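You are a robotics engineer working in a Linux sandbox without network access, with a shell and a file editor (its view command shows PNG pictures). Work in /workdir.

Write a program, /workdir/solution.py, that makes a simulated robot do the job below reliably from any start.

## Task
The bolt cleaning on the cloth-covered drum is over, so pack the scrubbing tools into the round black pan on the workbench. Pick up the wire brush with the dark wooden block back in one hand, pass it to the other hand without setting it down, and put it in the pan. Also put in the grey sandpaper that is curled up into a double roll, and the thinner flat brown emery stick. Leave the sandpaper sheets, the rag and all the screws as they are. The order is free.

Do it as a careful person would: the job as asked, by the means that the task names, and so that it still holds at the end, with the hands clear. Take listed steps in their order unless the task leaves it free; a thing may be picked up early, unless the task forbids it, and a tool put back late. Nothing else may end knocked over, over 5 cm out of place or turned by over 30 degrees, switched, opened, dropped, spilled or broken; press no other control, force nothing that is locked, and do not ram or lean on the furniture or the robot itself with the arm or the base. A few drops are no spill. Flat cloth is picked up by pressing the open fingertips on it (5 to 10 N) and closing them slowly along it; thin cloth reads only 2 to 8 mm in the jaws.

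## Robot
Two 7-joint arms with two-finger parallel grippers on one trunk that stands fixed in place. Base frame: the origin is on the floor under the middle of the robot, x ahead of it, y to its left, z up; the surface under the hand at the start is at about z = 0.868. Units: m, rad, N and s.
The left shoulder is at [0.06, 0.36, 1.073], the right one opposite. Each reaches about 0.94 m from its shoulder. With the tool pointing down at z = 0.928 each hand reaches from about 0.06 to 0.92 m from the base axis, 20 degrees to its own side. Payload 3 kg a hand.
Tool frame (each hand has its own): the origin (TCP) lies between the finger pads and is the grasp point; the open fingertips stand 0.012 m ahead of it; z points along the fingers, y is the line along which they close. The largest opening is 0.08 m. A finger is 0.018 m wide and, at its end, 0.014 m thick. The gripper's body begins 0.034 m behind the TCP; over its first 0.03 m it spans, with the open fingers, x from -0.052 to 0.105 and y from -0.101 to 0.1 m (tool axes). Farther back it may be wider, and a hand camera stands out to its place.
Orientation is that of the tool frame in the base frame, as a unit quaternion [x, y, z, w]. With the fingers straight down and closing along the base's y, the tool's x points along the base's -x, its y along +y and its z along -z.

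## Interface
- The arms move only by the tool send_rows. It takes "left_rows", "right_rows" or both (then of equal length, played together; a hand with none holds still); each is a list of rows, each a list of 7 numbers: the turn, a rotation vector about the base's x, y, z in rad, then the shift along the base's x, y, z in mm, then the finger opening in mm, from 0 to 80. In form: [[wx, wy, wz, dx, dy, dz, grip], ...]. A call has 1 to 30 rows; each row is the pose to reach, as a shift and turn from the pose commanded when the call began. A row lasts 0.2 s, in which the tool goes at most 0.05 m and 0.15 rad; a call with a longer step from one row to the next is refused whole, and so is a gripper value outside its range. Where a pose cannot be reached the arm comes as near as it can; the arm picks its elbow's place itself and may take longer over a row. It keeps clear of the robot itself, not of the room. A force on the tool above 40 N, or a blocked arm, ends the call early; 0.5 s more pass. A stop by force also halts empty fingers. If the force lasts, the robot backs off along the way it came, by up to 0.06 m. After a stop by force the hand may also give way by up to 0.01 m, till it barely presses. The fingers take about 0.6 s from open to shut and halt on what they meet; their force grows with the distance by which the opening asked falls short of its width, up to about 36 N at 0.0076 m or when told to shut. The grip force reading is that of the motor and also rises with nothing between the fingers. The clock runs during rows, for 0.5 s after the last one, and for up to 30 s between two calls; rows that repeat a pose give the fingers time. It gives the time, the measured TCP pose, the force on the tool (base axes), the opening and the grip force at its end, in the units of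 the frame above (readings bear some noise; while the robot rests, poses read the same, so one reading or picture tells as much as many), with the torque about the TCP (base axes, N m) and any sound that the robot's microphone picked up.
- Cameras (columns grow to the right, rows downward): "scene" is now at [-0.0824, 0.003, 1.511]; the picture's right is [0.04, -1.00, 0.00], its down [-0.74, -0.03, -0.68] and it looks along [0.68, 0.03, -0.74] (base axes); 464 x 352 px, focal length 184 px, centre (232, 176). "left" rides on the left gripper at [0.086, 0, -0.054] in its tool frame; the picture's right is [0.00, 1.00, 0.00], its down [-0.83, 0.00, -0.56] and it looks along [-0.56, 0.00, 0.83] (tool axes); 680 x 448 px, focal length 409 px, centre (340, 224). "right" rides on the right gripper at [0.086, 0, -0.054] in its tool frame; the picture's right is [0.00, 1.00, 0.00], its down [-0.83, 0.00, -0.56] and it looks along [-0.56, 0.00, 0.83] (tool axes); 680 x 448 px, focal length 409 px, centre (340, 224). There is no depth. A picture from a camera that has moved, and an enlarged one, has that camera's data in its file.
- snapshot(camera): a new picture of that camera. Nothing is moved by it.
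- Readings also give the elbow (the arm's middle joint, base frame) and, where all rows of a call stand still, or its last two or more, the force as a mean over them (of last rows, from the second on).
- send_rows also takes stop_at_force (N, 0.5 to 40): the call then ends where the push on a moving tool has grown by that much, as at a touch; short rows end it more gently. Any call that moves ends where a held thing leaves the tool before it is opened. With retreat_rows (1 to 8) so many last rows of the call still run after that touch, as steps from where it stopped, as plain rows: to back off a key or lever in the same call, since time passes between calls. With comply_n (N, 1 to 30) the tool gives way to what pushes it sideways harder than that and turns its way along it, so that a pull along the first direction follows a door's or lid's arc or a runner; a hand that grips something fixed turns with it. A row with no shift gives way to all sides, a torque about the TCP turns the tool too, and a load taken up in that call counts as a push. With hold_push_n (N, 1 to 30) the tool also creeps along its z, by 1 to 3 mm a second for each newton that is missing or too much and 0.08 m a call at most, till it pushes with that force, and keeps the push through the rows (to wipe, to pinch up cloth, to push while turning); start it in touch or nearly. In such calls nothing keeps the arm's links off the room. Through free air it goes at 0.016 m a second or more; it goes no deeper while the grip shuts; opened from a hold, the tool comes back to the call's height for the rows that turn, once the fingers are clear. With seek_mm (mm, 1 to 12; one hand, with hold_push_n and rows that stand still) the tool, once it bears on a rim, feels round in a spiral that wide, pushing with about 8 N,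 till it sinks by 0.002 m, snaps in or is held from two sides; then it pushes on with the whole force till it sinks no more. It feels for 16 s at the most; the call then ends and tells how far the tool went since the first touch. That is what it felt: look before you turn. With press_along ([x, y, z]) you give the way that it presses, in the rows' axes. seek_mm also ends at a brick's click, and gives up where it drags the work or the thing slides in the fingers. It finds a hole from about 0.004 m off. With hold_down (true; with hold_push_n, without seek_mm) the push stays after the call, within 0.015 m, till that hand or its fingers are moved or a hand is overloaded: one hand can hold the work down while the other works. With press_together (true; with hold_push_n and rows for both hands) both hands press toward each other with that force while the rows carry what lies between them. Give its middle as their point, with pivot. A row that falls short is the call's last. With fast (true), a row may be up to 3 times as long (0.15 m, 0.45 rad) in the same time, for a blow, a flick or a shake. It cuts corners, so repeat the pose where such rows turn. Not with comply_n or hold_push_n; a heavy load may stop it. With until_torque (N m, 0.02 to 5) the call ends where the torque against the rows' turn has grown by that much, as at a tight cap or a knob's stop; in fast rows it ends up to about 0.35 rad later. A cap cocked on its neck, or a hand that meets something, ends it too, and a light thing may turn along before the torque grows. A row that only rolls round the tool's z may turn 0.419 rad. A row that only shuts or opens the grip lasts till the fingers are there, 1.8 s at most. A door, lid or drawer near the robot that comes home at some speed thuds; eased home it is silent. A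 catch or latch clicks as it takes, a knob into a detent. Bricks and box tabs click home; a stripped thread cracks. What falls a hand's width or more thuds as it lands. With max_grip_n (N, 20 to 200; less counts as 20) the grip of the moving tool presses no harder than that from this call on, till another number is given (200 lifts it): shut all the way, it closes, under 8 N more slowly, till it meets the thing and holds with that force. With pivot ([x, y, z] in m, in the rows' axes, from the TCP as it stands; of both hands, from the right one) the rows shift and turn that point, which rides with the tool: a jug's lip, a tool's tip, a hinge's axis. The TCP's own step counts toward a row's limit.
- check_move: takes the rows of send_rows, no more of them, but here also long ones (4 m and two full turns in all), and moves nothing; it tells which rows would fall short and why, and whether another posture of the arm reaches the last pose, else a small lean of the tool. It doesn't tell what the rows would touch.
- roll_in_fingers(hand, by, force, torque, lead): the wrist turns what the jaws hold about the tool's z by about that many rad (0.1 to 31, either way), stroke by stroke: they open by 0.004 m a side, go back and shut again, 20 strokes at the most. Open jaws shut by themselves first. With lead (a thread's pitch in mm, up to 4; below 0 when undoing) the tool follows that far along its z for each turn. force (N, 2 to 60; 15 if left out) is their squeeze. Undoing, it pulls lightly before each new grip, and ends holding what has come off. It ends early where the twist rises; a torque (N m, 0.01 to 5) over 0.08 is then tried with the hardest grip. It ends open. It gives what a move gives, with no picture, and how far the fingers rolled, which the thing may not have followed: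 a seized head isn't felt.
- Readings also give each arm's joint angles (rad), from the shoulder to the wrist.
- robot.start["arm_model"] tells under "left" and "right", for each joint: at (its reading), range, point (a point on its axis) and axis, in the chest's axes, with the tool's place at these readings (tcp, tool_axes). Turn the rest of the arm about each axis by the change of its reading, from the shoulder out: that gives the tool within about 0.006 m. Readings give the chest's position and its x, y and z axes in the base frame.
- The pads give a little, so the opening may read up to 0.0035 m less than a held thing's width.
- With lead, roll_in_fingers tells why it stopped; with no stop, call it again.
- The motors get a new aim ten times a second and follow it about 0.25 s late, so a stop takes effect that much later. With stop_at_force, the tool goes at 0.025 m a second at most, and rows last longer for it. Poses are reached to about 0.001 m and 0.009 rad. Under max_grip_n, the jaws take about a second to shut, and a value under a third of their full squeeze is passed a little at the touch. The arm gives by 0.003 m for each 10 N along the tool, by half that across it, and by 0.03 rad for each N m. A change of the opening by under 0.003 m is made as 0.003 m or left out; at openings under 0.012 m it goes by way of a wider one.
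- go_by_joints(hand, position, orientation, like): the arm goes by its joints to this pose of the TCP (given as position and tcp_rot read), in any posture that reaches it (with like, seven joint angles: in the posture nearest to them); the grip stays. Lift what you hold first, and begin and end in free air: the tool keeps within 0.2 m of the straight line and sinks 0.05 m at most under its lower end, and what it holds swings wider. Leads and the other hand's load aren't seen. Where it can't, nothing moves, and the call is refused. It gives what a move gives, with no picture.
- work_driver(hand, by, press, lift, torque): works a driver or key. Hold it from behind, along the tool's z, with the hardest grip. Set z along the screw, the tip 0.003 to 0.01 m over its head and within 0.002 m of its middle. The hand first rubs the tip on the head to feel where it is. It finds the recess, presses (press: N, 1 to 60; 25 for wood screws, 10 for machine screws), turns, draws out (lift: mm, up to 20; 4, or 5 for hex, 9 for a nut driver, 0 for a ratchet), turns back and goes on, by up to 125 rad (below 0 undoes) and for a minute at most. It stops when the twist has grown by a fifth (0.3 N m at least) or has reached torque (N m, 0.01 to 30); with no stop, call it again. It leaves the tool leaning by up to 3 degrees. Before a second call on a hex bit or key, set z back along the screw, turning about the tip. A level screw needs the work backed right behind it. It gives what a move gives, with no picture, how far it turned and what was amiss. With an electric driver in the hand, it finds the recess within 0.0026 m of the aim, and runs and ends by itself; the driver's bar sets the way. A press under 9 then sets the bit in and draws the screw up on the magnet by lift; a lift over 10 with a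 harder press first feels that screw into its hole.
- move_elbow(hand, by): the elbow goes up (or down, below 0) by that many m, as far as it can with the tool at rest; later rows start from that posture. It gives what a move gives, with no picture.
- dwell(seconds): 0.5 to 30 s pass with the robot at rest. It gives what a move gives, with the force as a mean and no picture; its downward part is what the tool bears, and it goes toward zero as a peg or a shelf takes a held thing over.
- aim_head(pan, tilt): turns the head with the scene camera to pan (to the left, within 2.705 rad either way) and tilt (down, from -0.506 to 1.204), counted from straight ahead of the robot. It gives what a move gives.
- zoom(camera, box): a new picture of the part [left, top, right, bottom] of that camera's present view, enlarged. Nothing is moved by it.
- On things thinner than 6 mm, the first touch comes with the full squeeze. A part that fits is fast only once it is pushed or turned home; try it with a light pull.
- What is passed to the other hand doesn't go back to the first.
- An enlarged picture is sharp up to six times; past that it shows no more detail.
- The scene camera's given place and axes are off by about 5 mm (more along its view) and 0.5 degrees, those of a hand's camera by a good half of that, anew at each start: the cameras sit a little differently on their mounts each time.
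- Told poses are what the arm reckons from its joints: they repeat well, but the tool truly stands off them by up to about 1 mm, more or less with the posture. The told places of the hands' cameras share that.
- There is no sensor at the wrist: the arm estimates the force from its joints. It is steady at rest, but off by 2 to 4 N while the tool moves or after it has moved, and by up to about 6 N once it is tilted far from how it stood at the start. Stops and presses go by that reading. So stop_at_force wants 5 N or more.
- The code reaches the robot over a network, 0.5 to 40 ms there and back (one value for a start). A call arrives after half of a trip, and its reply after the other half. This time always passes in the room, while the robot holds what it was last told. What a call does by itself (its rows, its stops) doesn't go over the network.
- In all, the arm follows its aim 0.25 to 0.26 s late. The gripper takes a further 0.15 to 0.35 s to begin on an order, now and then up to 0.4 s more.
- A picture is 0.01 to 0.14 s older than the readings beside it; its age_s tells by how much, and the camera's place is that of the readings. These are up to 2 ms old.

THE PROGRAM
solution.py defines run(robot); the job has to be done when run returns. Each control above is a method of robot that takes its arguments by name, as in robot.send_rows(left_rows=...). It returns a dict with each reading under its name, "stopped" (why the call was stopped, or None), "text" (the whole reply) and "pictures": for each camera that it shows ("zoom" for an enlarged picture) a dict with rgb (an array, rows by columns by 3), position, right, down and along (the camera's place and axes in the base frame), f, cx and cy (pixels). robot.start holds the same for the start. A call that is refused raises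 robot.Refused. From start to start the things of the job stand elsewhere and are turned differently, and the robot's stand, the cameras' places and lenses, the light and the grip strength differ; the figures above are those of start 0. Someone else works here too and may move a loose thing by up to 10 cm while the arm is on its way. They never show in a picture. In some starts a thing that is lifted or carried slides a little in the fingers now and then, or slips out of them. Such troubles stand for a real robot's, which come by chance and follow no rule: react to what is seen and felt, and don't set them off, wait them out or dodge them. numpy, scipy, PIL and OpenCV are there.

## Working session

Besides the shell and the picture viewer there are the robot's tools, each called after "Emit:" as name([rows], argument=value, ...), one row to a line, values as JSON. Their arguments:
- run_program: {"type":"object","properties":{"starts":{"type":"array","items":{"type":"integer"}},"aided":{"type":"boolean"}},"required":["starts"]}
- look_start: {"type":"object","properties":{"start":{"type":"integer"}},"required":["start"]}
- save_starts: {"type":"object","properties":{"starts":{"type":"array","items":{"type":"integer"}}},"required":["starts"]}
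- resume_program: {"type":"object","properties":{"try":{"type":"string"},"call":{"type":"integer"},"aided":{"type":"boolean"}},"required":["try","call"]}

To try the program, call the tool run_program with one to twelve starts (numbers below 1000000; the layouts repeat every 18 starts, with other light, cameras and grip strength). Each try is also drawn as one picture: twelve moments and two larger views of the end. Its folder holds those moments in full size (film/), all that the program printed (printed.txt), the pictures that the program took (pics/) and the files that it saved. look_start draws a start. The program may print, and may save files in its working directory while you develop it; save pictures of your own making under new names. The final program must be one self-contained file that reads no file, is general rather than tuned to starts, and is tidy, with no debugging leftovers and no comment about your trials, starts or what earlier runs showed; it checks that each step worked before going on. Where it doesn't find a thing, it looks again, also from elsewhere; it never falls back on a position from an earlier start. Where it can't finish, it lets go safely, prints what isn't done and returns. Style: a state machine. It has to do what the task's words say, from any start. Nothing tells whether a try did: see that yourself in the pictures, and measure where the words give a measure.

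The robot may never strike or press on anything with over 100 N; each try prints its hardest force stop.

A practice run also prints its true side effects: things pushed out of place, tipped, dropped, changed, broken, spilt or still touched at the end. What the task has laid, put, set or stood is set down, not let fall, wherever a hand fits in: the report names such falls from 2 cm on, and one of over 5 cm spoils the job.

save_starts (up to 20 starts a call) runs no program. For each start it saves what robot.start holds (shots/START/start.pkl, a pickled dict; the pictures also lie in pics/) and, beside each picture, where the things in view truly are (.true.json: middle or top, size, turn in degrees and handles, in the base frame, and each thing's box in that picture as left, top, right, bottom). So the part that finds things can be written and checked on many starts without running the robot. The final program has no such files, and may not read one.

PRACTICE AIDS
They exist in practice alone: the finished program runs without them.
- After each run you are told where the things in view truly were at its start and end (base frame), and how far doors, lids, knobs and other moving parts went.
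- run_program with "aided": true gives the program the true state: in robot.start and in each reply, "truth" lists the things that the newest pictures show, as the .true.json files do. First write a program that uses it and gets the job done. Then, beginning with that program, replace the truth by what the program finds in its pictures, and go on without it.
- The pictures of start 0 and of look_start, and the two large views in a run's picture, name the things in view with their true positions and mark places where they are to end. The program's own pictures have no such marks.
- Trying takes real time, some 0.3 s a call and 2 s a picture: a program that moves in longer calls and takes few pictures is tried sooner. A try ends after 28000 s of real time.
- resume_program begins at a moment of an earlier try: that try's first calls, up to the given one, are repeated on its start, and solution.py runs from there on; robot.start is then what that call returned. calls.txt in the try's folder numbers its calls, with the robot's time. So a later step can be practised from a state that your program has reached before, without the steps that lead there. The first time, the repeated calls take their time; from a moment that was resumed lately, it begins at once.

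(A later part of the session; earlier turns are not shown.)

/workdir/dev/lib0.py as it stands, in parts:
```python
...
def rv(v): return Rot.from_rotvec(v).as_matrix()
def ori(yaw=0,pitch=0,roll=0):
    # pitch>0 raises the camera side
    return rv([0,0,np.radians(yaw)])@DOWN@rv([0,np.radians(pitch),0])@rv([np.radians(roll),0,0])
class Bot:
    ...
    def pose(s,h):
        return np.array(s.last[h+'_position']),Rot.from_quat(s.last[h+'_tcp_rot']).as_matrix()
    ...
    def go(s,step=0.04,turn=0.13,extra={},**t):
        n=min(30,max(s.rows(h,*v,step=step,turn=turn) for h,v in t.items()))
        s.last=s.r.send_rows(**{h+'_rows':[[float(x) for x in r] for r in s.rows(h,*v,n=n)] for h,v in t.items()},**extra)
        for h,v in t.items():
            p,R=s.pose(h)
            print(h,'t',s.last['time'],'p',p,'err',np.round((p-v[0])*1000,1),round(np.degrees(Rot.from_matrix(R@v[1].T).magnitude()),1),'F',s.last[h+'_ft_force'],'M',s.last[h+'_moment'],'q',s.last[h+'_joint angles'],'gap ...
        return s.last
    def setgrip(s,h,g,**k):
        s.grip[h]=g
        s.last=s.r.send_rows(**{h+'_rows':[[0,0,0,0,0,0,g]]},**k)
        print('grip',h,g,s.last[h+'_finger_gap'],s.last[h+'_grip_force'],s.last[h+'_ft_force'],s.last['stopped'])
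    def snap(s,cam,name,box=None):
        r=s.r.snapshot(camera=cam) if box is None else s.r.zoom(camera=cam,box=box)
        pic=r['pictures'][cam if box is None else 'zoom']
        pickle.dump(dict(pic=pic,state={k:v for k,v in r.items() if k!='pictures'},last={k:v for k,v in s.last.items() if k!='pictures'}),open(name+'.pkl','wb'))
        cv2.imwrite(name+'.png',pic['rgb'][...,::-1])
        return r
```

View /workdir/tmp/m.png

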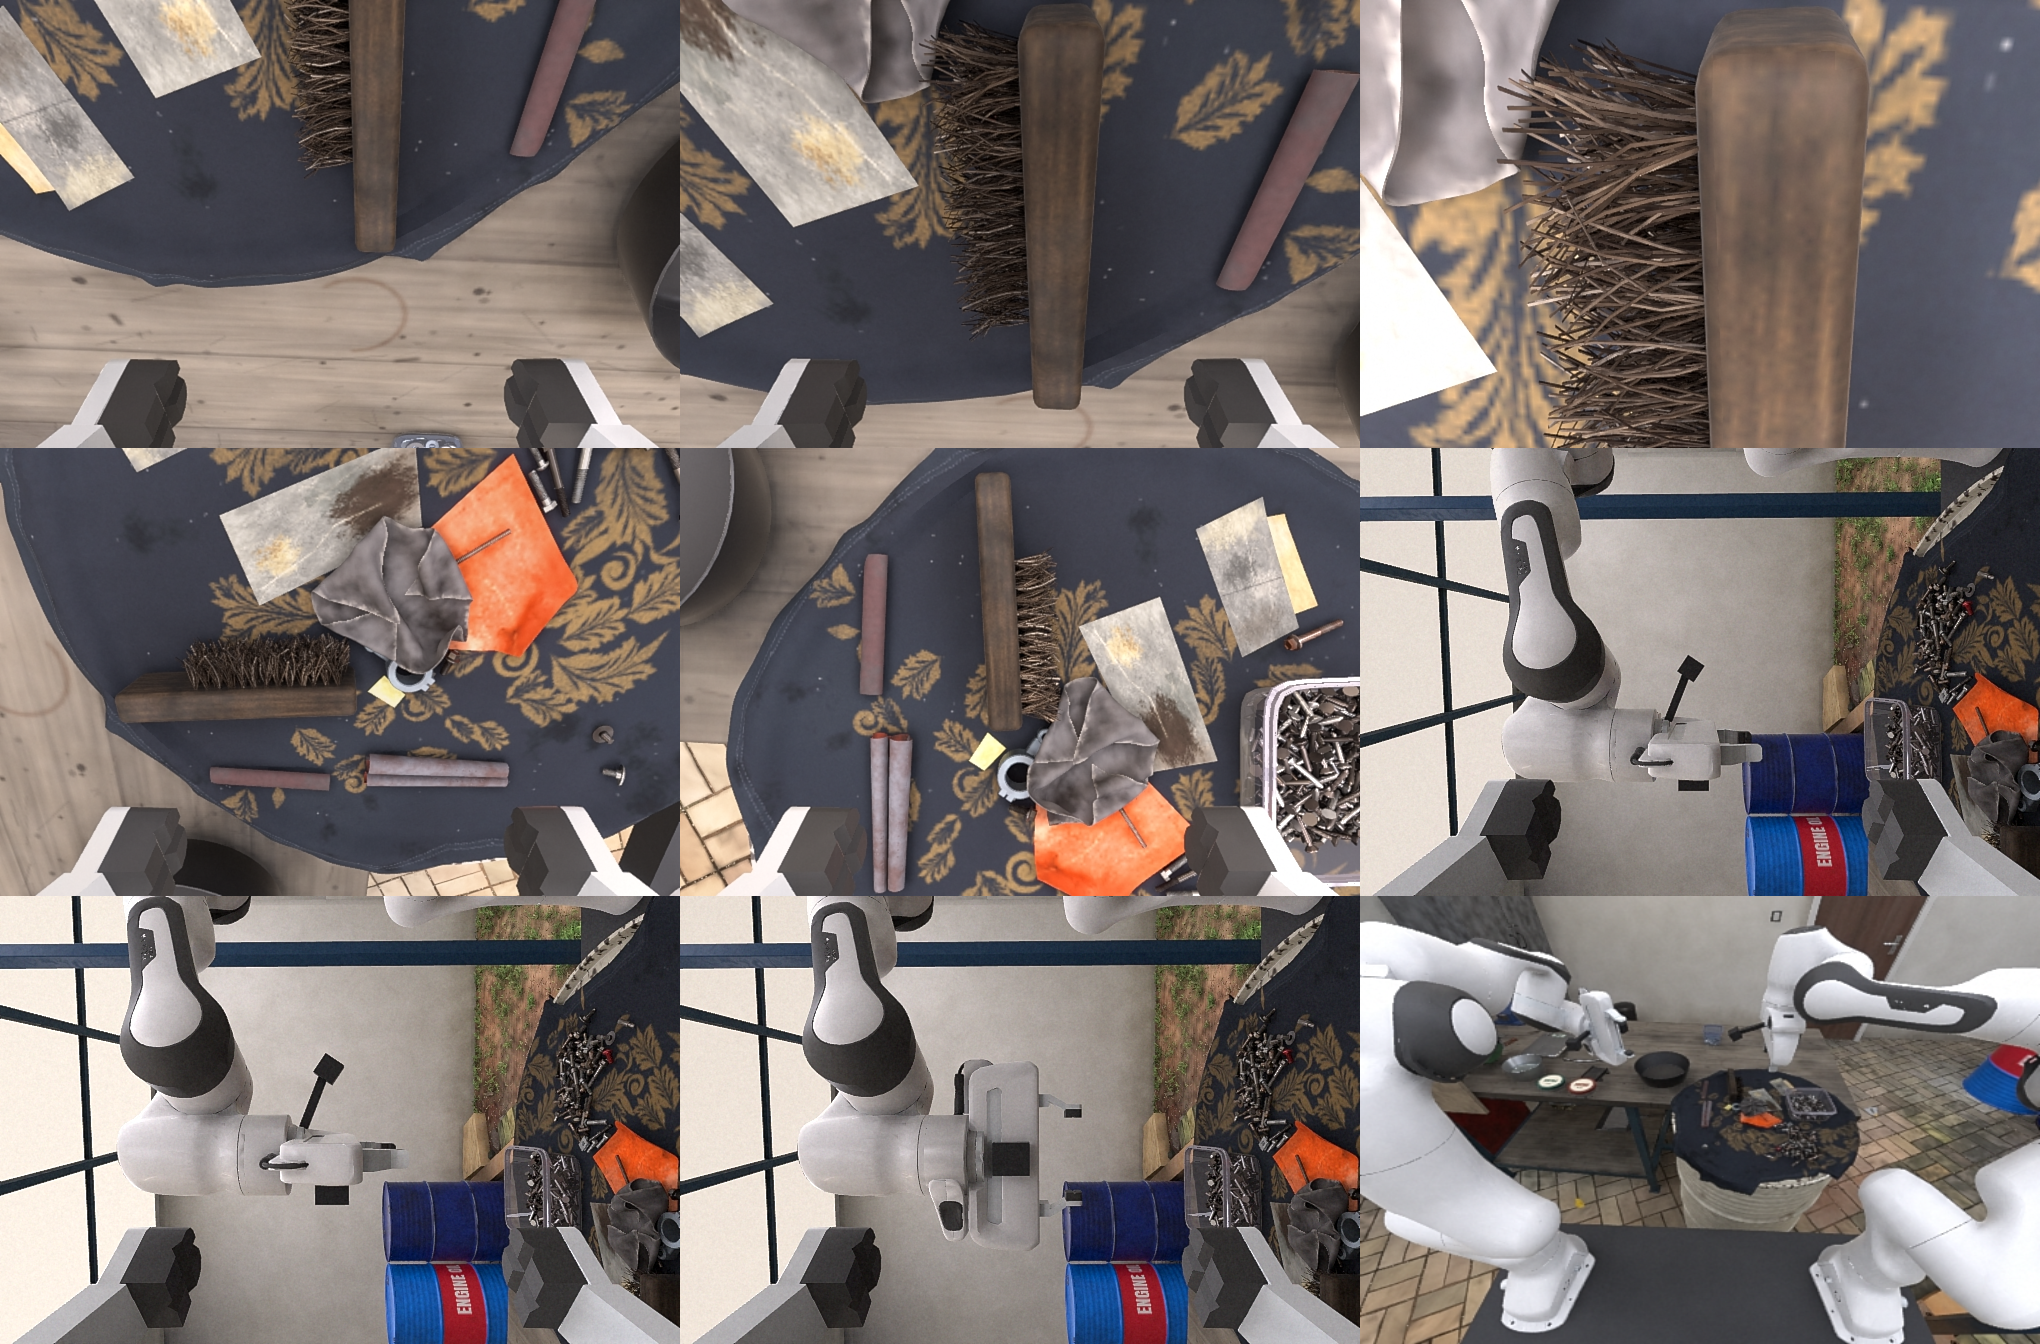

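```bash
cd /workdir; cat > dev/util.py <<'E'
import numpy as np, cv2, pickle
from scipy.spatial.transform import Rotation as Rot
def proj(pic,P):
    d=P-pic['position']; z=d@pic['along']
    return np.stack([pic['cx']+pic['f']*(d@pic['right'])/z,pic['cy']+pic['f']*(d@pic['down'])/z],-1)
def plane(pic,o,a,b,ra,rb,res,grid=0.01):
    A=np.arange(ra[0],ra[1],res);B=np.arange(rb[0],rb[1],res)
    P=o+A[None,:,None]*a+B[:,None,None]*b
    uv=(proj(pic,P)-0.5).astype(np.float32)
    im=cv2.remap(pic['rgb'],uv[...,0],uv[...,1],cv2.INTER_CUBIC)[...,::-1].copy()
    if grid:
        ov=im.copy()
        for g in np.arange(np.ceil(ra[0]/grid),ra[1]/grid):
            x=int((g*grid-ra[0])/res); cv2.line(ov,(x,0),(x,9999),(0,0,255) if g%5==0 else (0,255,0),1)
            if g%2==0: cv2.putText(im,'%d'%round(g*grid*1000),(x+1,12),0,0.4,(255,0,0),1)
        for g in np.arange(np.ceil(rb[0]/grid),rb[1]/grid):
            y=int((g*grid-rb[0])/res); cv2.line(ov,(0,y),(9999,y),(0,0,255) if g%5==0 else (0,255,0),1)
            if g%2==0: cv2.putText(im,'%d'%round(g*grid*1000),(1,y-1),0,0.4,(255,0,0),1)
        im=cv2.addWeighted(im,0.75,ov,0.25,0)
    return im
E
python3 - <<'E'
import sys; sys.path.insert(0,'dev')
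from util import *
out=[]
for n,ax in (('h2',0),('h3',1)):
    d=pickle.load(open(f'runs/002_start0/{n}.pkl','rb')); L=d['last']
    p=np.array(L['right_position']);R=Rot.from_quat(L['right_tcp_rot']).as_matrix()
    out.append(plane(d['pic'],p,R[:,ax],R[:,2],(-0.12,0.12),(-0.16,0.03),0.0003))
cv2.imwrite('tmp/m.png',np.hstack(out))
E
```

```text
(no output)
```

View /workdir/tmp/m.png

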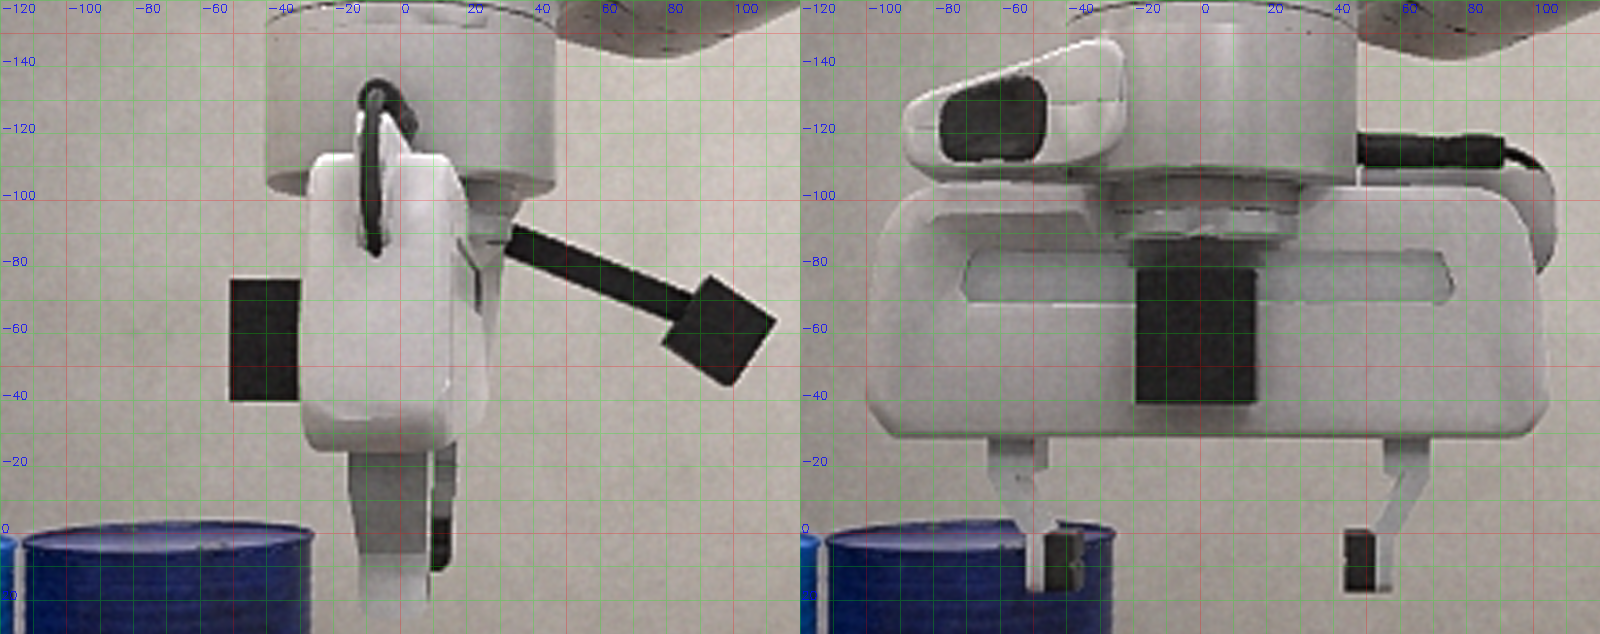

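```bash
cd /workdir; python3 - <<'E'
import sys; sys.path.insert(0,'dev')
from util import *
X=np.array([1.,0,0]);Y=np.array([0,-1.,0])
pic=pickle.load(open('shots/10/start.pkl','rb'))['pictures']['left']
pic=dict(pic); pic['rgb']=np.clip(pic['rgb'].astype(float)*2,0,255).astype(np.uint8)
a=plane(pic,np.array([.711,.139,.934]),X,Y,(-.12,.12),(-.12,.12),.0005)
b=plane(pic,np.array([.711,.139,.872]),X,Y,(-.12,.12),(-.12,.12),.0005)
pic=pickle.load(open('runs/002_start0/a4.pkl','rb'))['pic']
c=plane(pic,np.array([.696,-.099,.917]),X,Y,(-.12,.12),(-.06,.06),.0005)
d=plane(pic,np.array([.696,-.099,.895]),X,Y,(-.12,.12),(-.06,.06),.0005)
e=plane(pic,np.array([.685,.011,.876]),X,Y,(-.08,.08),(-.04,.04),.0005/1.5)
f=plane(pic,np.array([.538,.002,.878]),X,Y,(-.08,.08),(-.04,.04),.0005/1.5)
cv2.imwrite('tmp/m.png',np.hstack([a,b,np.vstack([c,d]),np.vstack([e[:240],f[:240]])]))
E
```

```text
(no output)
```

View /workdir/tmp/m.png

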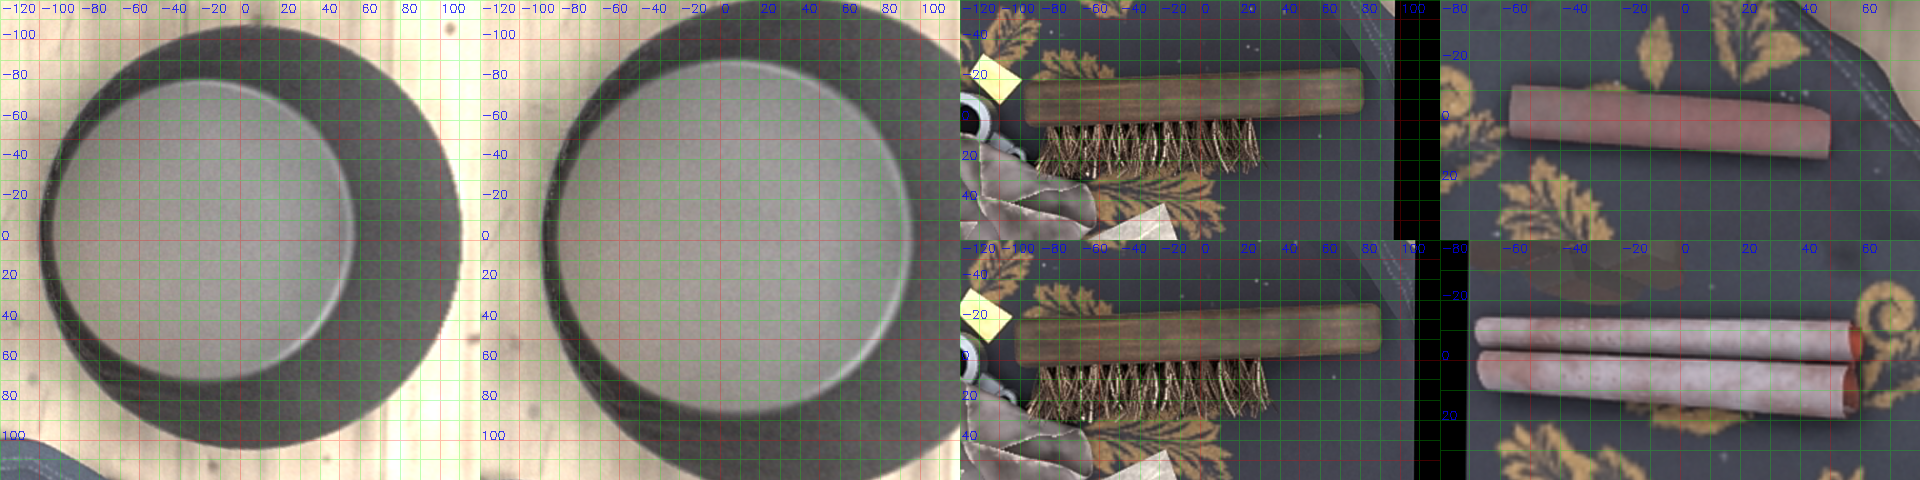

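```bash
cd /workdir; cat dev/lib0.py > solution.py; cat >> solution.py <<'E'
LOG=open('log.txt','w')
_p=print
def print(*a): _p(*a,file=LOG,flush=True)
def tr(b,n):
    for c in ('left','right'):
        for t in b.r.snapshot(camera=c)['truth']:
            if n in t['name']: print('   TRUTH',{k:t[k] for k in ('name','centre','yaw','tilt','foot_top_z')}); return
def run(robot):
    b=Bot(robot)
    b.go(right=([0.5,-0.35,1.15],ori(0,0)),left=([0.55,0.15,1.1],ori(-90,0)))
    b.grip['left']=48
    b.go(left=([0.538,0.002,0.95],ori(-183,5)))
    b.snap('left','r0')
    b.go(left=([0.538,0.002,0.895],ori(-183,5)))
    b.go(step=0.002,extra=dict(stop_at_force=5),left=([0.538,0.002,0.875],ori(-183,5)))
    p,R=b.pose('left')
    b.go(left=([0.538,0.002,0.8845],ori(-183,5)))
    b.setgrip('left',0,max_grip_n=20)
    b.snap('left','r1')
    b.go(left=([0.538,0.002,0.98],ori(-183,5)))
    tr(b,'curled')
    b.go(left=([0.775,0.218,0.98],ori(-180,5,12)))
    b.snap('left','r2')
    b.go(left=([0.775,0.218,0.91],ori(-180,5,12)))
    b.go(step=0.002,extra=dict(stop_at_force=5),left=([0.775,0.218,0.875],ori(-180,5,12)))
    tr(b,'curled')
    b.snap('left','r3')
    b.setgrip('left',38)
    tr(b,'curled')
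    b.go(left=([0.775,0.218,0.98],ori(-180,5,12)))
    b.grip['left']=32
    b.go(left=([0.665,0.012,0.98],ori(-184,5,0)))
    b.snap('left','s0')
    b.go(left=([0.665,0.012,0.91],ori(-184,5,0)))
    b.go(step=0.002,extra=dict(stop_at_force=5),left=([0.665,0.012,0.884],ori(-184,5,0)))
    b.setgrip('left',0,max_grip_n=20)
    b.snap('left','s1')
    b.go(left=([0.665,0.012,0.98],ori(-184,5,0)))
    tr(b,'emery')
    b.go(left=([0.755,0.123,0.98],ori(-180,5,-12)))
    b.go(left=([0.755,0.123,0.91],ori(-180,5,-12)))
    b.go(step=0.002,extra=dict(stop_at_force=5),left=([0.755,0.123,0.875],ori(-180,5,-12)))
    tr(b,'emery')
    b.setgrip('left',28)
    b.go(left=([0.755,0.123,0.98],ori(-180,5,-12)))
    b.go(left=([0.72,0.2,1.1],ori(-180,30,0)))
    b.snap('left','s2')
    tr(b,'emery')
    b.grip['left']=80
    b.go(left=([0.62,0.3,1.1],ori(-180,0,0)),right=([0.6,-0.15,1.05],ori(90,0)))
    b.go(right=([0.70,-0.099,0.98],ori(182,0)))
    b.snap('right','b0')
    b.go(step=0.02,extra=dict(stop_at_force=8),right=([0.70,-0.099,0.906],ori(182,0)))
    b.setgrip('right',0,max_grip_n=200)
    b.snap('right','b1')
    b.go(right=([0.70,-0.099,1.0],ori(182,0)))
    tr(b,'brush')
    Rr=rv([np.radians(90),0,0])@ori(180,0); Rl=rv([np.radians(-90),0,0])@ori(-180,0)
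    b.go(right=([0.68,-0.012,1.08],Rr),left=([0.645,0.15,1.08],Rl))
    b.snap('left','b2'); tr(b,'brush')
    b.go(step=0.02,extra=dict(stop_at_force=8),left=([0.645,0.012,1.08],Rl))
    b.snap('left','b3')
    b.setgrip('left',0,max_grip_n=200)
    print(b.last['right_ft_force'])
    b.setgrip('right',80)
    b.go(right=([0.68,-0.12,1.08],Rr))
    b.snap('right','b4'); tr(b,'brush')
    b.go(right=([0.55,-0.3,1.12],ori(180,0)),left=([0.744,0.176,1.02],ori(-180,0)))
    b.snap('left','b5'); tr(b,'brush')
    b.go(left=([0.744,0.176,0.935],ori(-180,0)))
    b.go(step=0.002,extra=dict(stop_at_force=5),left=([0.744,0.176,0.90],ori(-180,0)))
    tr(b,'brush')
    b.setgrip('left',62)
    b.go(left=([0.744,0.176,1.02],ori(-180,0)))
    b.go(left=([0.72,0.2,1.1],ori(-180,30,0)))
    b.snap('left','b6'); tr(b,'brush')
E
```

```text
(no output)
```

Emit:
run_program(starts=[0], aided=true)

```text
start 0: the program ran to its end; ended at 84 s after 65 calls; force stops 0; side effects: none; picture: runs/003_start0/film.png
truly, at the start (base frame, m): wire brush middle [0.696, -0.099, 0.893], turned 2.0 degrees; black drain pan middle [0.775, 0.176, 0.901], turned -111.0 degrees; curled sandpaper roll middle [0.538, 0.002, 0.877], turned 177.0 degrees; rolled emery stick middle [0.685, 0.011, 0.874], turned 176.0 degrees; grey polishing rag middle [0.581, -0.15, 0.881], its own corners [[0.593, -0.208, 0.871], [0.637, -0.134, 0.875], [0.532, -0.129, 0.873], [0.549, -0.187, 0.878]], 99% lying open; worn grey sandpaper middle [0.632, -0.203, 0.869], its own corners [[0.705, -0.208, 0.869], [0.682, -0.146, 0.869], [0.567, -0.202, 0.869], [0.576, -0.256, 0.869]], 100% lying open; square screw tub middle [0.576, -0.332, 0.898], turned 92.0 degrees; printed cover cloth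 middle [0.535, -0.18, 0.87], its own corners [[0.752, -0.395, 0.868], [0.771, 0.009, 0.869], [0.3, 0.014, 0.825], [0.335, -0.407, 0.834]], 95% lying open; cast alloy bracket middle [0.579, -0.105, 0.878], turned 145.0 degrees; orange fine sandpaper middle [0.521, -0.163, 0.872], its own corners [[0.564, -0.196, 0.869], [0.554, -0.113, 0.869], [0.491, -0.112, 0.888], [0.513, -0.245, 0.872]], 100% lying open; long bolt middle [0.675, -0.326, 0.874], turned 22.0 degrees; grey sandpaper strip middle [0.718, -0.277, 0.869], its own corners [[0.778, -0.283, 0.874], [0.755, -0.235, 0.869], [0.658, -0.273, 0.869], [0.68, -0.316, 0.869]], 100% lying open; yellow paper scrap middle [0.584, -0.073, 0.869], its own corners [[0.587, -0.088, 0.869], [0.6, -0.074, 0.869], [0.578, -0.059, 0.869], [0.57, -0.071, 0.869]], 100% lying open; tan sandpaper strip middle [0.728, -0.3, 0.869], its own corners [[0.766, -0.301, 0.872], [0.761, -0.271, 0.869], [0.686, -0.3, 0.869], [0.697, -0.33, 0.869]], 100% lying open; grease tin lid middle [0.667, 0.459, 0.889], turned 87.0 degrees; grease tin middle [0.667, 0.459, 0.878], turned 87.0 degrees
truly, at the end (base frame, m): wire brush middle [0.776, 0.181, 0.899], turned 2.0 degrees; black drain pan middle [0.776, 0.172, 0.901], turned -111.0 degrees; curled sandpaper roll middle [0.772, 0.218, 0.881], turned -176.0 degrees; rolled emery stick middle [0.774, 0.119, 0.877], turned 178.0 degrees; square screw tub middle [0.576, -0.332, 0.898], turned 92.0 degrees; clip nut middle [0.497, -0.265, 0.871], turned 135.0 degrees; pan head screw middle [0.482, -0.283, 0.872], turned 128.0 degrees; pan head screw middle [0.5, -0.247, 0.872], turned 41.0 degrees; pan head screw middle [0.48, -0.265, 0.872], turned 153.0 degrees; pan head screw middle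 [0.478, -0.258, 0.875], turned 95.0 degrees; pan head screw middle [0.464, -0.275, 0.875], turned -175.0 degrees; flange bolt middle [0.453, -0.282, 0.877], turned 33.0 degrees; long bolt middle [0.458, -0.288, 0.873], turned 11.0 degrees; pan head screw middle [0.453, -0.3, 0.875], turned 25.0 degrees; flange bolt middle [0.46, -0.331, 0.873], turned 36.0 degrees; long bolt middle [0.482, -0.229, 0.872], turned -152.0 degrees
```

```bash
cd /workdir; sed -e 's/ M \[[^]]*\]//; s/  */ /g' runs/003_start0/log.txt | cut -c1-260
python3 - <<'E'
import cv2,numpy as np
d='runs/003_start0/'
im=[cv2.resize(cv2.imread(d+n+'.png'),(500,330),interpolation=cv2.INTER_AREA) for n in ['r0','r1','r2','r3','s0','s1','s2','b1','b2','b4','b5','b6']]
cv2.imwrite('tmp/m.png',np.vstack([np.hstack(im[i:i+4]) for i in (0,4,8)]))
E
```

```text
right t 3.2 p [ 0.5003 -0.3504 1.1491] err [ 0.3 -0.4 -0.9] 0.2 F [-0.4, 1.1, 1.9] q [0.072, -0.374, -0.044, 2.26, -0.016, 1.255, 0.035] gap 0.0799 None
left t 3.2 p [0.5505 0.1493 1.0997] err [ 0.5 -0.7 -0.3] 0.3 F [0.3, 0.8, 0.8] q [0.257, -0.065, 0.148, 2.068, 0.007, 1.136, -1.171] gap 0.0799 None
left t 6.3 p [0.5375 0.0029 0.9504] err [-0.5 0.9 0.4] 0.5 F [1.7, 0.3, 0.5] q [0.347, 0.272, 0.312, 2.073, -0.192, 0.75, -2.416] gap 0.0481 None
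left t 7.3 p [0.5385 0.0022 0.8942] err [ 0.5 0.2 -0.8] 0.5 F [1.2, 0.7, 0.4] q [0.363, 0.374, 0.288, 2.096, -0.257, 0.623, -2.356] gap 0.0481 None
left t 9.7 p [0.5385 0.0014 0.8822] err [ 0.5 -0.6 7.2] 0.2 F [-0.5, -1.1, 1.7] q [0.37, 0.4, 0.279, 2.093, -0.278, 0.604, -2.344] gap 0.0481 stopped in row 9 (left hand): the force on the tool changed by as much as was asked; the commanded pose now lies on th
left t 10.4 p [0.5369 0.0024 0.8842] err [-1.1 0.4 -0.3] 0.2 F [0.2, 1.4, 0.2] q [0.368, 0.391, 0.283, 2.101, -0.274, 0.606, -2.344] gap 0.0481 None
grip left 0 0.022 18.0 [-0.5, 1.3, 0.7] None
left t 14.2 p [0.5379 0.0019 0.9806] err [-0.1 -0.1 0.6] 0.4 F [0.6, 1.2, 1.0] q [0.323, 0.227, 0.344, 2.054, -0.171, 0.808, -2.431] gap 0.022 None
 TRUTH {'name': 'curled sandpaper roll', 'centre': [0.539, 0.002, 0.974], 'yaw': 177.0, 'tilt': 2, 'foot_top_z': [0.965, 0.983]}
left t 16.6 p [0.7757 0.2181 0.9791] err [ 0.7 0.1 -0.9] 0.4 F [0.8, 1.2, -0.2] q [0.138, 0.644, 0.143, 1.391, -0.346, 1.107, -2.719] gap 0.022 None
left t 17.6 p [0.7745 0.2183 0.9108] err [-0.5 0.3 0.8] 0.2 F [-0.6, 0.6, 1.9] q [0.138, 0.719, 0.134, 1.443, -0.377, 0.983, -2.686] gap 0.022 None
left t 20.9 p [0.7746 0.2179 0.8896] err [-0.4 -0.1 14.6] 0.3 F [0.6, -0.9, 2.0] q [0.138, 0.752, 0.133, 1.443, -0.386, 0.953, -2.676] gap 0.022 stopped in row 13 (left hand): the force on the tool changed by as much as was asked; the commanded pose now lies o
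 TRUTH {'name': 'curled sandpaper roll', 'centre': [0.776, 0.22, 0.883], 'yaw': -179.0, 'tilt': 9, 'foot_top_z': [0.872, 0.894]}
grip left 38 0.038 0.0 [0.4, -1.1, 3.7] None
 TRUTH {'name': 'curled sandpaper roll', 'centre': [0.776, 0.215, 0.88], 'yaw': 180.0, 'tilt': 0, 'foot_top_z': [0.872, 0.889]}
left t 23.8 p [0.7745 0.2181 0.978 ] err [-0.5 0.1 -2. ] 0.5 F [2.9, 0.4, -0.2] q [0.131, 0.642, 0.155, 1.395, -0.363, 1.11, -2.71] gap 0.038 None
left t 25.5 p [0.6653 0.0124 0.9798] err [ 0.3 0.4 -0.2] 0.1 F [1.0, 2.3, 0.6] q [0.25, 0.524, 0.333, 1.62, -0.25, 0.956, -2.538] gap 0.0319 None
left t 26.5 p [0.6643 0.0117 0.9106] err [-0.7 -0.3 0.6] 0.5 F [-0.4, 0.6, 2.2] q [0.258, 0.616, 0.318, 1.66, -0.291, 0.829, -2.517] gap 0.0319 None
left t 29.9 p [0.6659 0.0125 0.884 ] err [0.9 0.5 0. ] 0.3 F [-1.7, 1.1, 1.4] q [0.288, 0.656, 0.276, 1.663, -0.283, 0.78, -2.512] gap 0.0319 None
grip left 0 0.0157 17.1 [-0.8, 1.6, 0.7] None
left t 32.8 p [0.6643 0.0123 0.9791] err [-0.7 0.3 -0.9] 0.1 F [-1.1, 1.1, -2.2] q [0.264, 0.52, 0.318, 1.625, -0.243, 0.953, -2.539] gap 0.0157 None
 TRUTH {'name': 'rolled emery stick', 'centre': [0.684, 0.012, 0.968], 'yaw': 176.0, 'tilt': 0, 'foot_top_z': [0.963, 0.973]}
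left t 34.4 p [0.7556 0.1227 0.9805] err [ 0.6 -0.3 0.5] 0.2 F [-1.2, 1.7, 0.7] q [0.009, 0.618, 0.365, 1.504, -0.045, 0.906, -2.829] gap 0.0157 None
left t 35.3 p [0.7548 0.123 0.9101] err [-0.2 0. 0.1] 0.3 F [0.2, 2.5, 1.1] q [0.007, 0.71, 0.358, 1.545, -0.066, 0.778, -2.838] gap 0.0157 None
left t 38.5 p [0.7551 0.1228 0.8895] err [ 0.1 -0.2 14.5] 0.3 F [-2.3, -0.4, 2.6] q [0.014, 0.744, 0.353, 1.543, -0.079, 0.752, -2.834] gap 0.0157 stopped in row 13 (left hand): the force on the tool changed by as much as was asked; the commanded pose now lies
 TRUTH {'name': 'rolled emery stick', 'centre': [0.774, 0.12, 0.879], 'yaw': 179.0, 'tilt': 12, 'foot_top_z': [0.872, 0.886]}
grip left 28 0.0277 0.1 [-1.4, -1.2, 3.8] None
left t 40.8 p [0.7551 0.1227 0.979 ] err [ 0.1 -0.3 -1. ] 0.4 F [-0.1, 1.0, -0.2] q [-0.007, 0.621, 0.384, 1.508, -0.065, 0.906, -2.819] gap 0.0277 None
left t 42.9 p [0.7208 0.1997 1.1002] err [ 0.8 -0.3 0.2] 0.4 F [0.4, 1.1, 0.9] q [-0.019, 0.171, 0.276, 1.958, -0.332, 0.522, -2.658] gap 0.0277 None
 TRUTH {'name': 'rolled emery stick', 'centre': [0.774, 0.12, 0.877], 'yaw': 179.0, 'tilt': 0, 'foot_top_z': [0.872, 0.881]}
left t 46.2 p [0.6194 0.3004 1.0991] err [-0.6 0.4 -0.9] 0.2 F [0.9, 0.6, -0.2] q [-0.14, 0.026, 0.248, 1.965, -0.005, 1.152, -3.03] gap 0.0797 None
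right t 46.2 p [ 0.5998 -0.1488 1.0495] err [-0.2 1.2 -0.5] 0.4 F [-1.2, 0.4, 0.7] q [0.314, 0.115, 0.061, 1.977, -0.007, 1.052, -1.194] gap 0.0799 None
right t 49.4 p [ 0.7005 -0.1004 0.9801] err [ 0.5 -1.4 0.1] 0.7 F [0.7, 0.2, 1.0] q [0.182, 0.538, 0.246, 1.562, -0.129, 1.065, -2.719] gap 0.0799 None
right t 52.9 p [ 0.6994 -0.0981 0.9065] err [-0.6 0.9 0.5] 0.3 F [-1.3, 1.4, 2.0] q [0.222, 0.621, 0.199, 1.621, -0.147, 0.909, -2.698] gap 0.0799 None
grip right 0 0.0515 36.3 [-1.2, 1.6, 1.4] None
right t 56.2 p [ 0.7002 -0.0999 1.0003] err [ 0.2 -0.9 0.3] 0.3 F [-0.3, 1.6, -1.9] q [0.201, 0.51, 0.229, 1.55, -0.126, 1.093, -2.714] gap 0.0515 None
 TRUTH {'name': 'wire brush', 'centre': [0.697, -0.1, 0.987], 'yaw': 2.0, 'tilt': 88, 'foot_top_z': [0.962, 1.012]}
right t 60.6 p [ 0.6805 -0.0116 1.0798] err [ 0.5 0.4 -0.2] 0.5 F [1.5, 1.3, -0.9] q [-0.717, 1.094, 1.354, 1.812, 0.831, 0.663, -3.636] gap 0.0515 None
left t 60.6 p [0.6453 0.1509 1.0795] err [ 0.3 0.9 -0.5] 0.4 F [1.5, -1.8, 2.8] q [-1.11, 1.014, 1.405, 2.037, 0.798, 0.843, -3.643] gap 0.0797 None
 TRUTH {'name': 'wire brush', 'centre': [0.677, 0.003, 1.08], 'yaw': 1.0, 'tilt': 2, 'foot_top_z': [1.053, 1.108]}
left t 67.0 p [0.6441 0.0119 1.0801] err [-0.9 -0.1 0.1] 0.2 F [2.8, -1.6, 4.7] q [-0.834, 1.333, 1.525, 1.993, 0.49, 0.454, -3.463] gap 0.0797 None
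grip left 0 0.0511 35.9 [3.3, -1.6, 4.2] None
[1.5, 1.3, 1.0]
grip right 80 0.0799 0.1 [1.4, 1.5, 0.2] None
right t 72.5 p [ 0.6797 -0.1191 1.0799] err [-0.3 0.9 -0.1] 0.2 F [0.0, 1.2, 1.0] q [-1.0, 1.269, 1.473, 1.929, 0.489, 0.702, -3.447] gap 0.0799 None
 TRUTH {'name': 'wire brush', 'centre': [0.676, 0.003, 1.081], 'yaw': 1.0, 'tilt': 2, 'foot_top_z': [1.054, 1.108]}
right t 75.9 p [ 0.55 -0.2999 1.1196] err [ 0. 0.1 -0.4] 0.5 F [-0.6, 1.9, 1.6] q [-1.948, 0.365, 2.178, 2.154, -0.325, 1.216, -2.763] gap 0.0799 None
left t 75.9 p [0.7444 0.1762 1.0208] err [0.4 0.2 0.8] 0.3 F [-0.1, -0.3, 0.1] q [-0.241, 0.653, 0.688, 1.407, -0.426, 1.23, -2.655] gap 0.0511 None
 TRUTH {'name': 'wire brush', 'centre': [0.777, 0.177, 1.012], 'yaw': 0.0, 'tilt': 92, 'foot_top_z': [0.986, 1.039]}
left t 77.2 p [0.7441 0.1752 0.9352] err [ 0.1 -0.8 0.2] 0.5 F [0.5, 0.1, 0.2] q [-0.232, 0.738, 0.644, 1.496, -0.473, 1.065, -2.623] gap 0.0511 None
left t 80.3 p [0.7437 0.1758 0.9143] err [-0.3 -0.2 14.3] 0.3 F [0.0, 1.1, 1.2] q [-0.22, 0.764, 0.627, 1.503, -0.494, 1.038, -2.611] gap 0.0511 stopped in row 13 (left hand): the force on the tool changed by as much as was asked; the commanded pose now lies o
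 TRUTH {'name': 'wire brush', 'centre': [0.776, 0.177, 0.906], 'yaw': 0.0, 'tilt': 92, 'foot_top_z': [0.88, 0.932]}
grip left 62 0.0623 0.0 [-0.1, 0.9, 1.2] None
left t 82.7 p [0.744 0.1761 1.0204] err [0. 0.1 0.4] 0.5 F [1.2, 1.2, -0.9] q [-0.243, 0.648, 0.682, 1.415, -0.41, 1.22, -2.662] gap 0.0623 None
left t 84.2 p [0.7197 0.2006 1.0995] err [-0.3 0.6 -0.5] 0.4 F [1.3, 3.9, -0.4] q [-0.424, 0.215, 0.705, 1.946, -0.494, 0.571, -2.553] gap 0.0623 None
 TRUTH {'name': 'wire brush', 'centre': [0.776, 0.181, 0.899], 'yaw': 2.0, 'tilt': 84, 'foot_top_z': [0.87, 0.928]}
```

View /workdir/tmp/m.png

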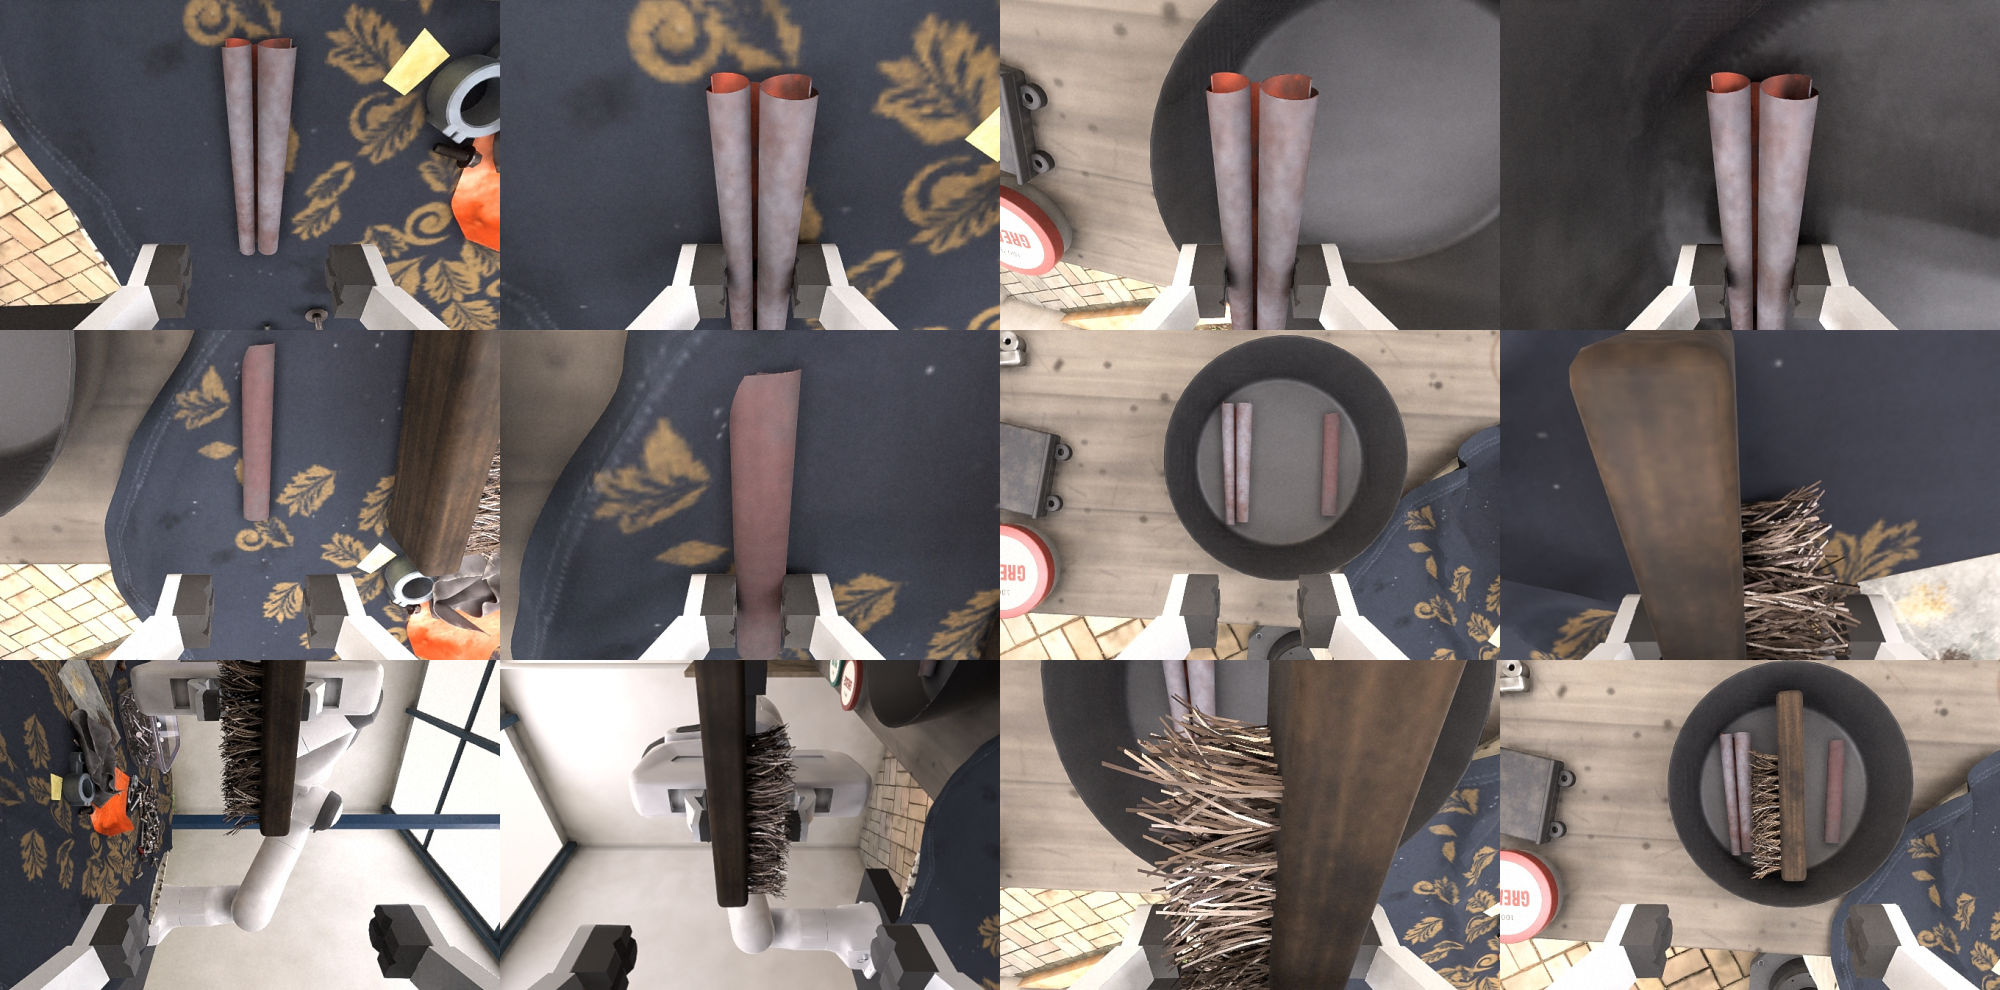

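```bash
cd /workdir; df -h . | tail -1; ls runs/003_start0/film; grep -o 'stopped in row.*' runs/003_start0/log.txt | head -1
python3 - <<'E'
import cv2,numpy as np,glob,pickle
f=sorted(glob.glob('runs/003_start0/film/*'))
im=[cv2.resize(cv2.imread(x),(600,450),interpolation=cv2.INTER_AREA) for x in (f[8],f[-1])]
im.append(cv2.resize(pickle.load(open('shots/3/start.pkl','rb'))['pictures']['scene']['rgb'][...,::-1],(600,450)))
cv2.imwrite('tmp/m.png',np.hstack(im))
E
```

```text
/dev/vda        252G  1.5G   80G   2% /
00_0s.png
01_6s.png
02_13s.png
03_27s.png
04_32s.png
05_38s.png
06_46s.png
07_53s.png
08_61s.png
09_72s.png
10_80s.png
11_84s.png
stopped in row 9 (left hand): the force on the tool changed by as much as was asked; the commanded pose now lies on the row's line, as far along as the tool got
```

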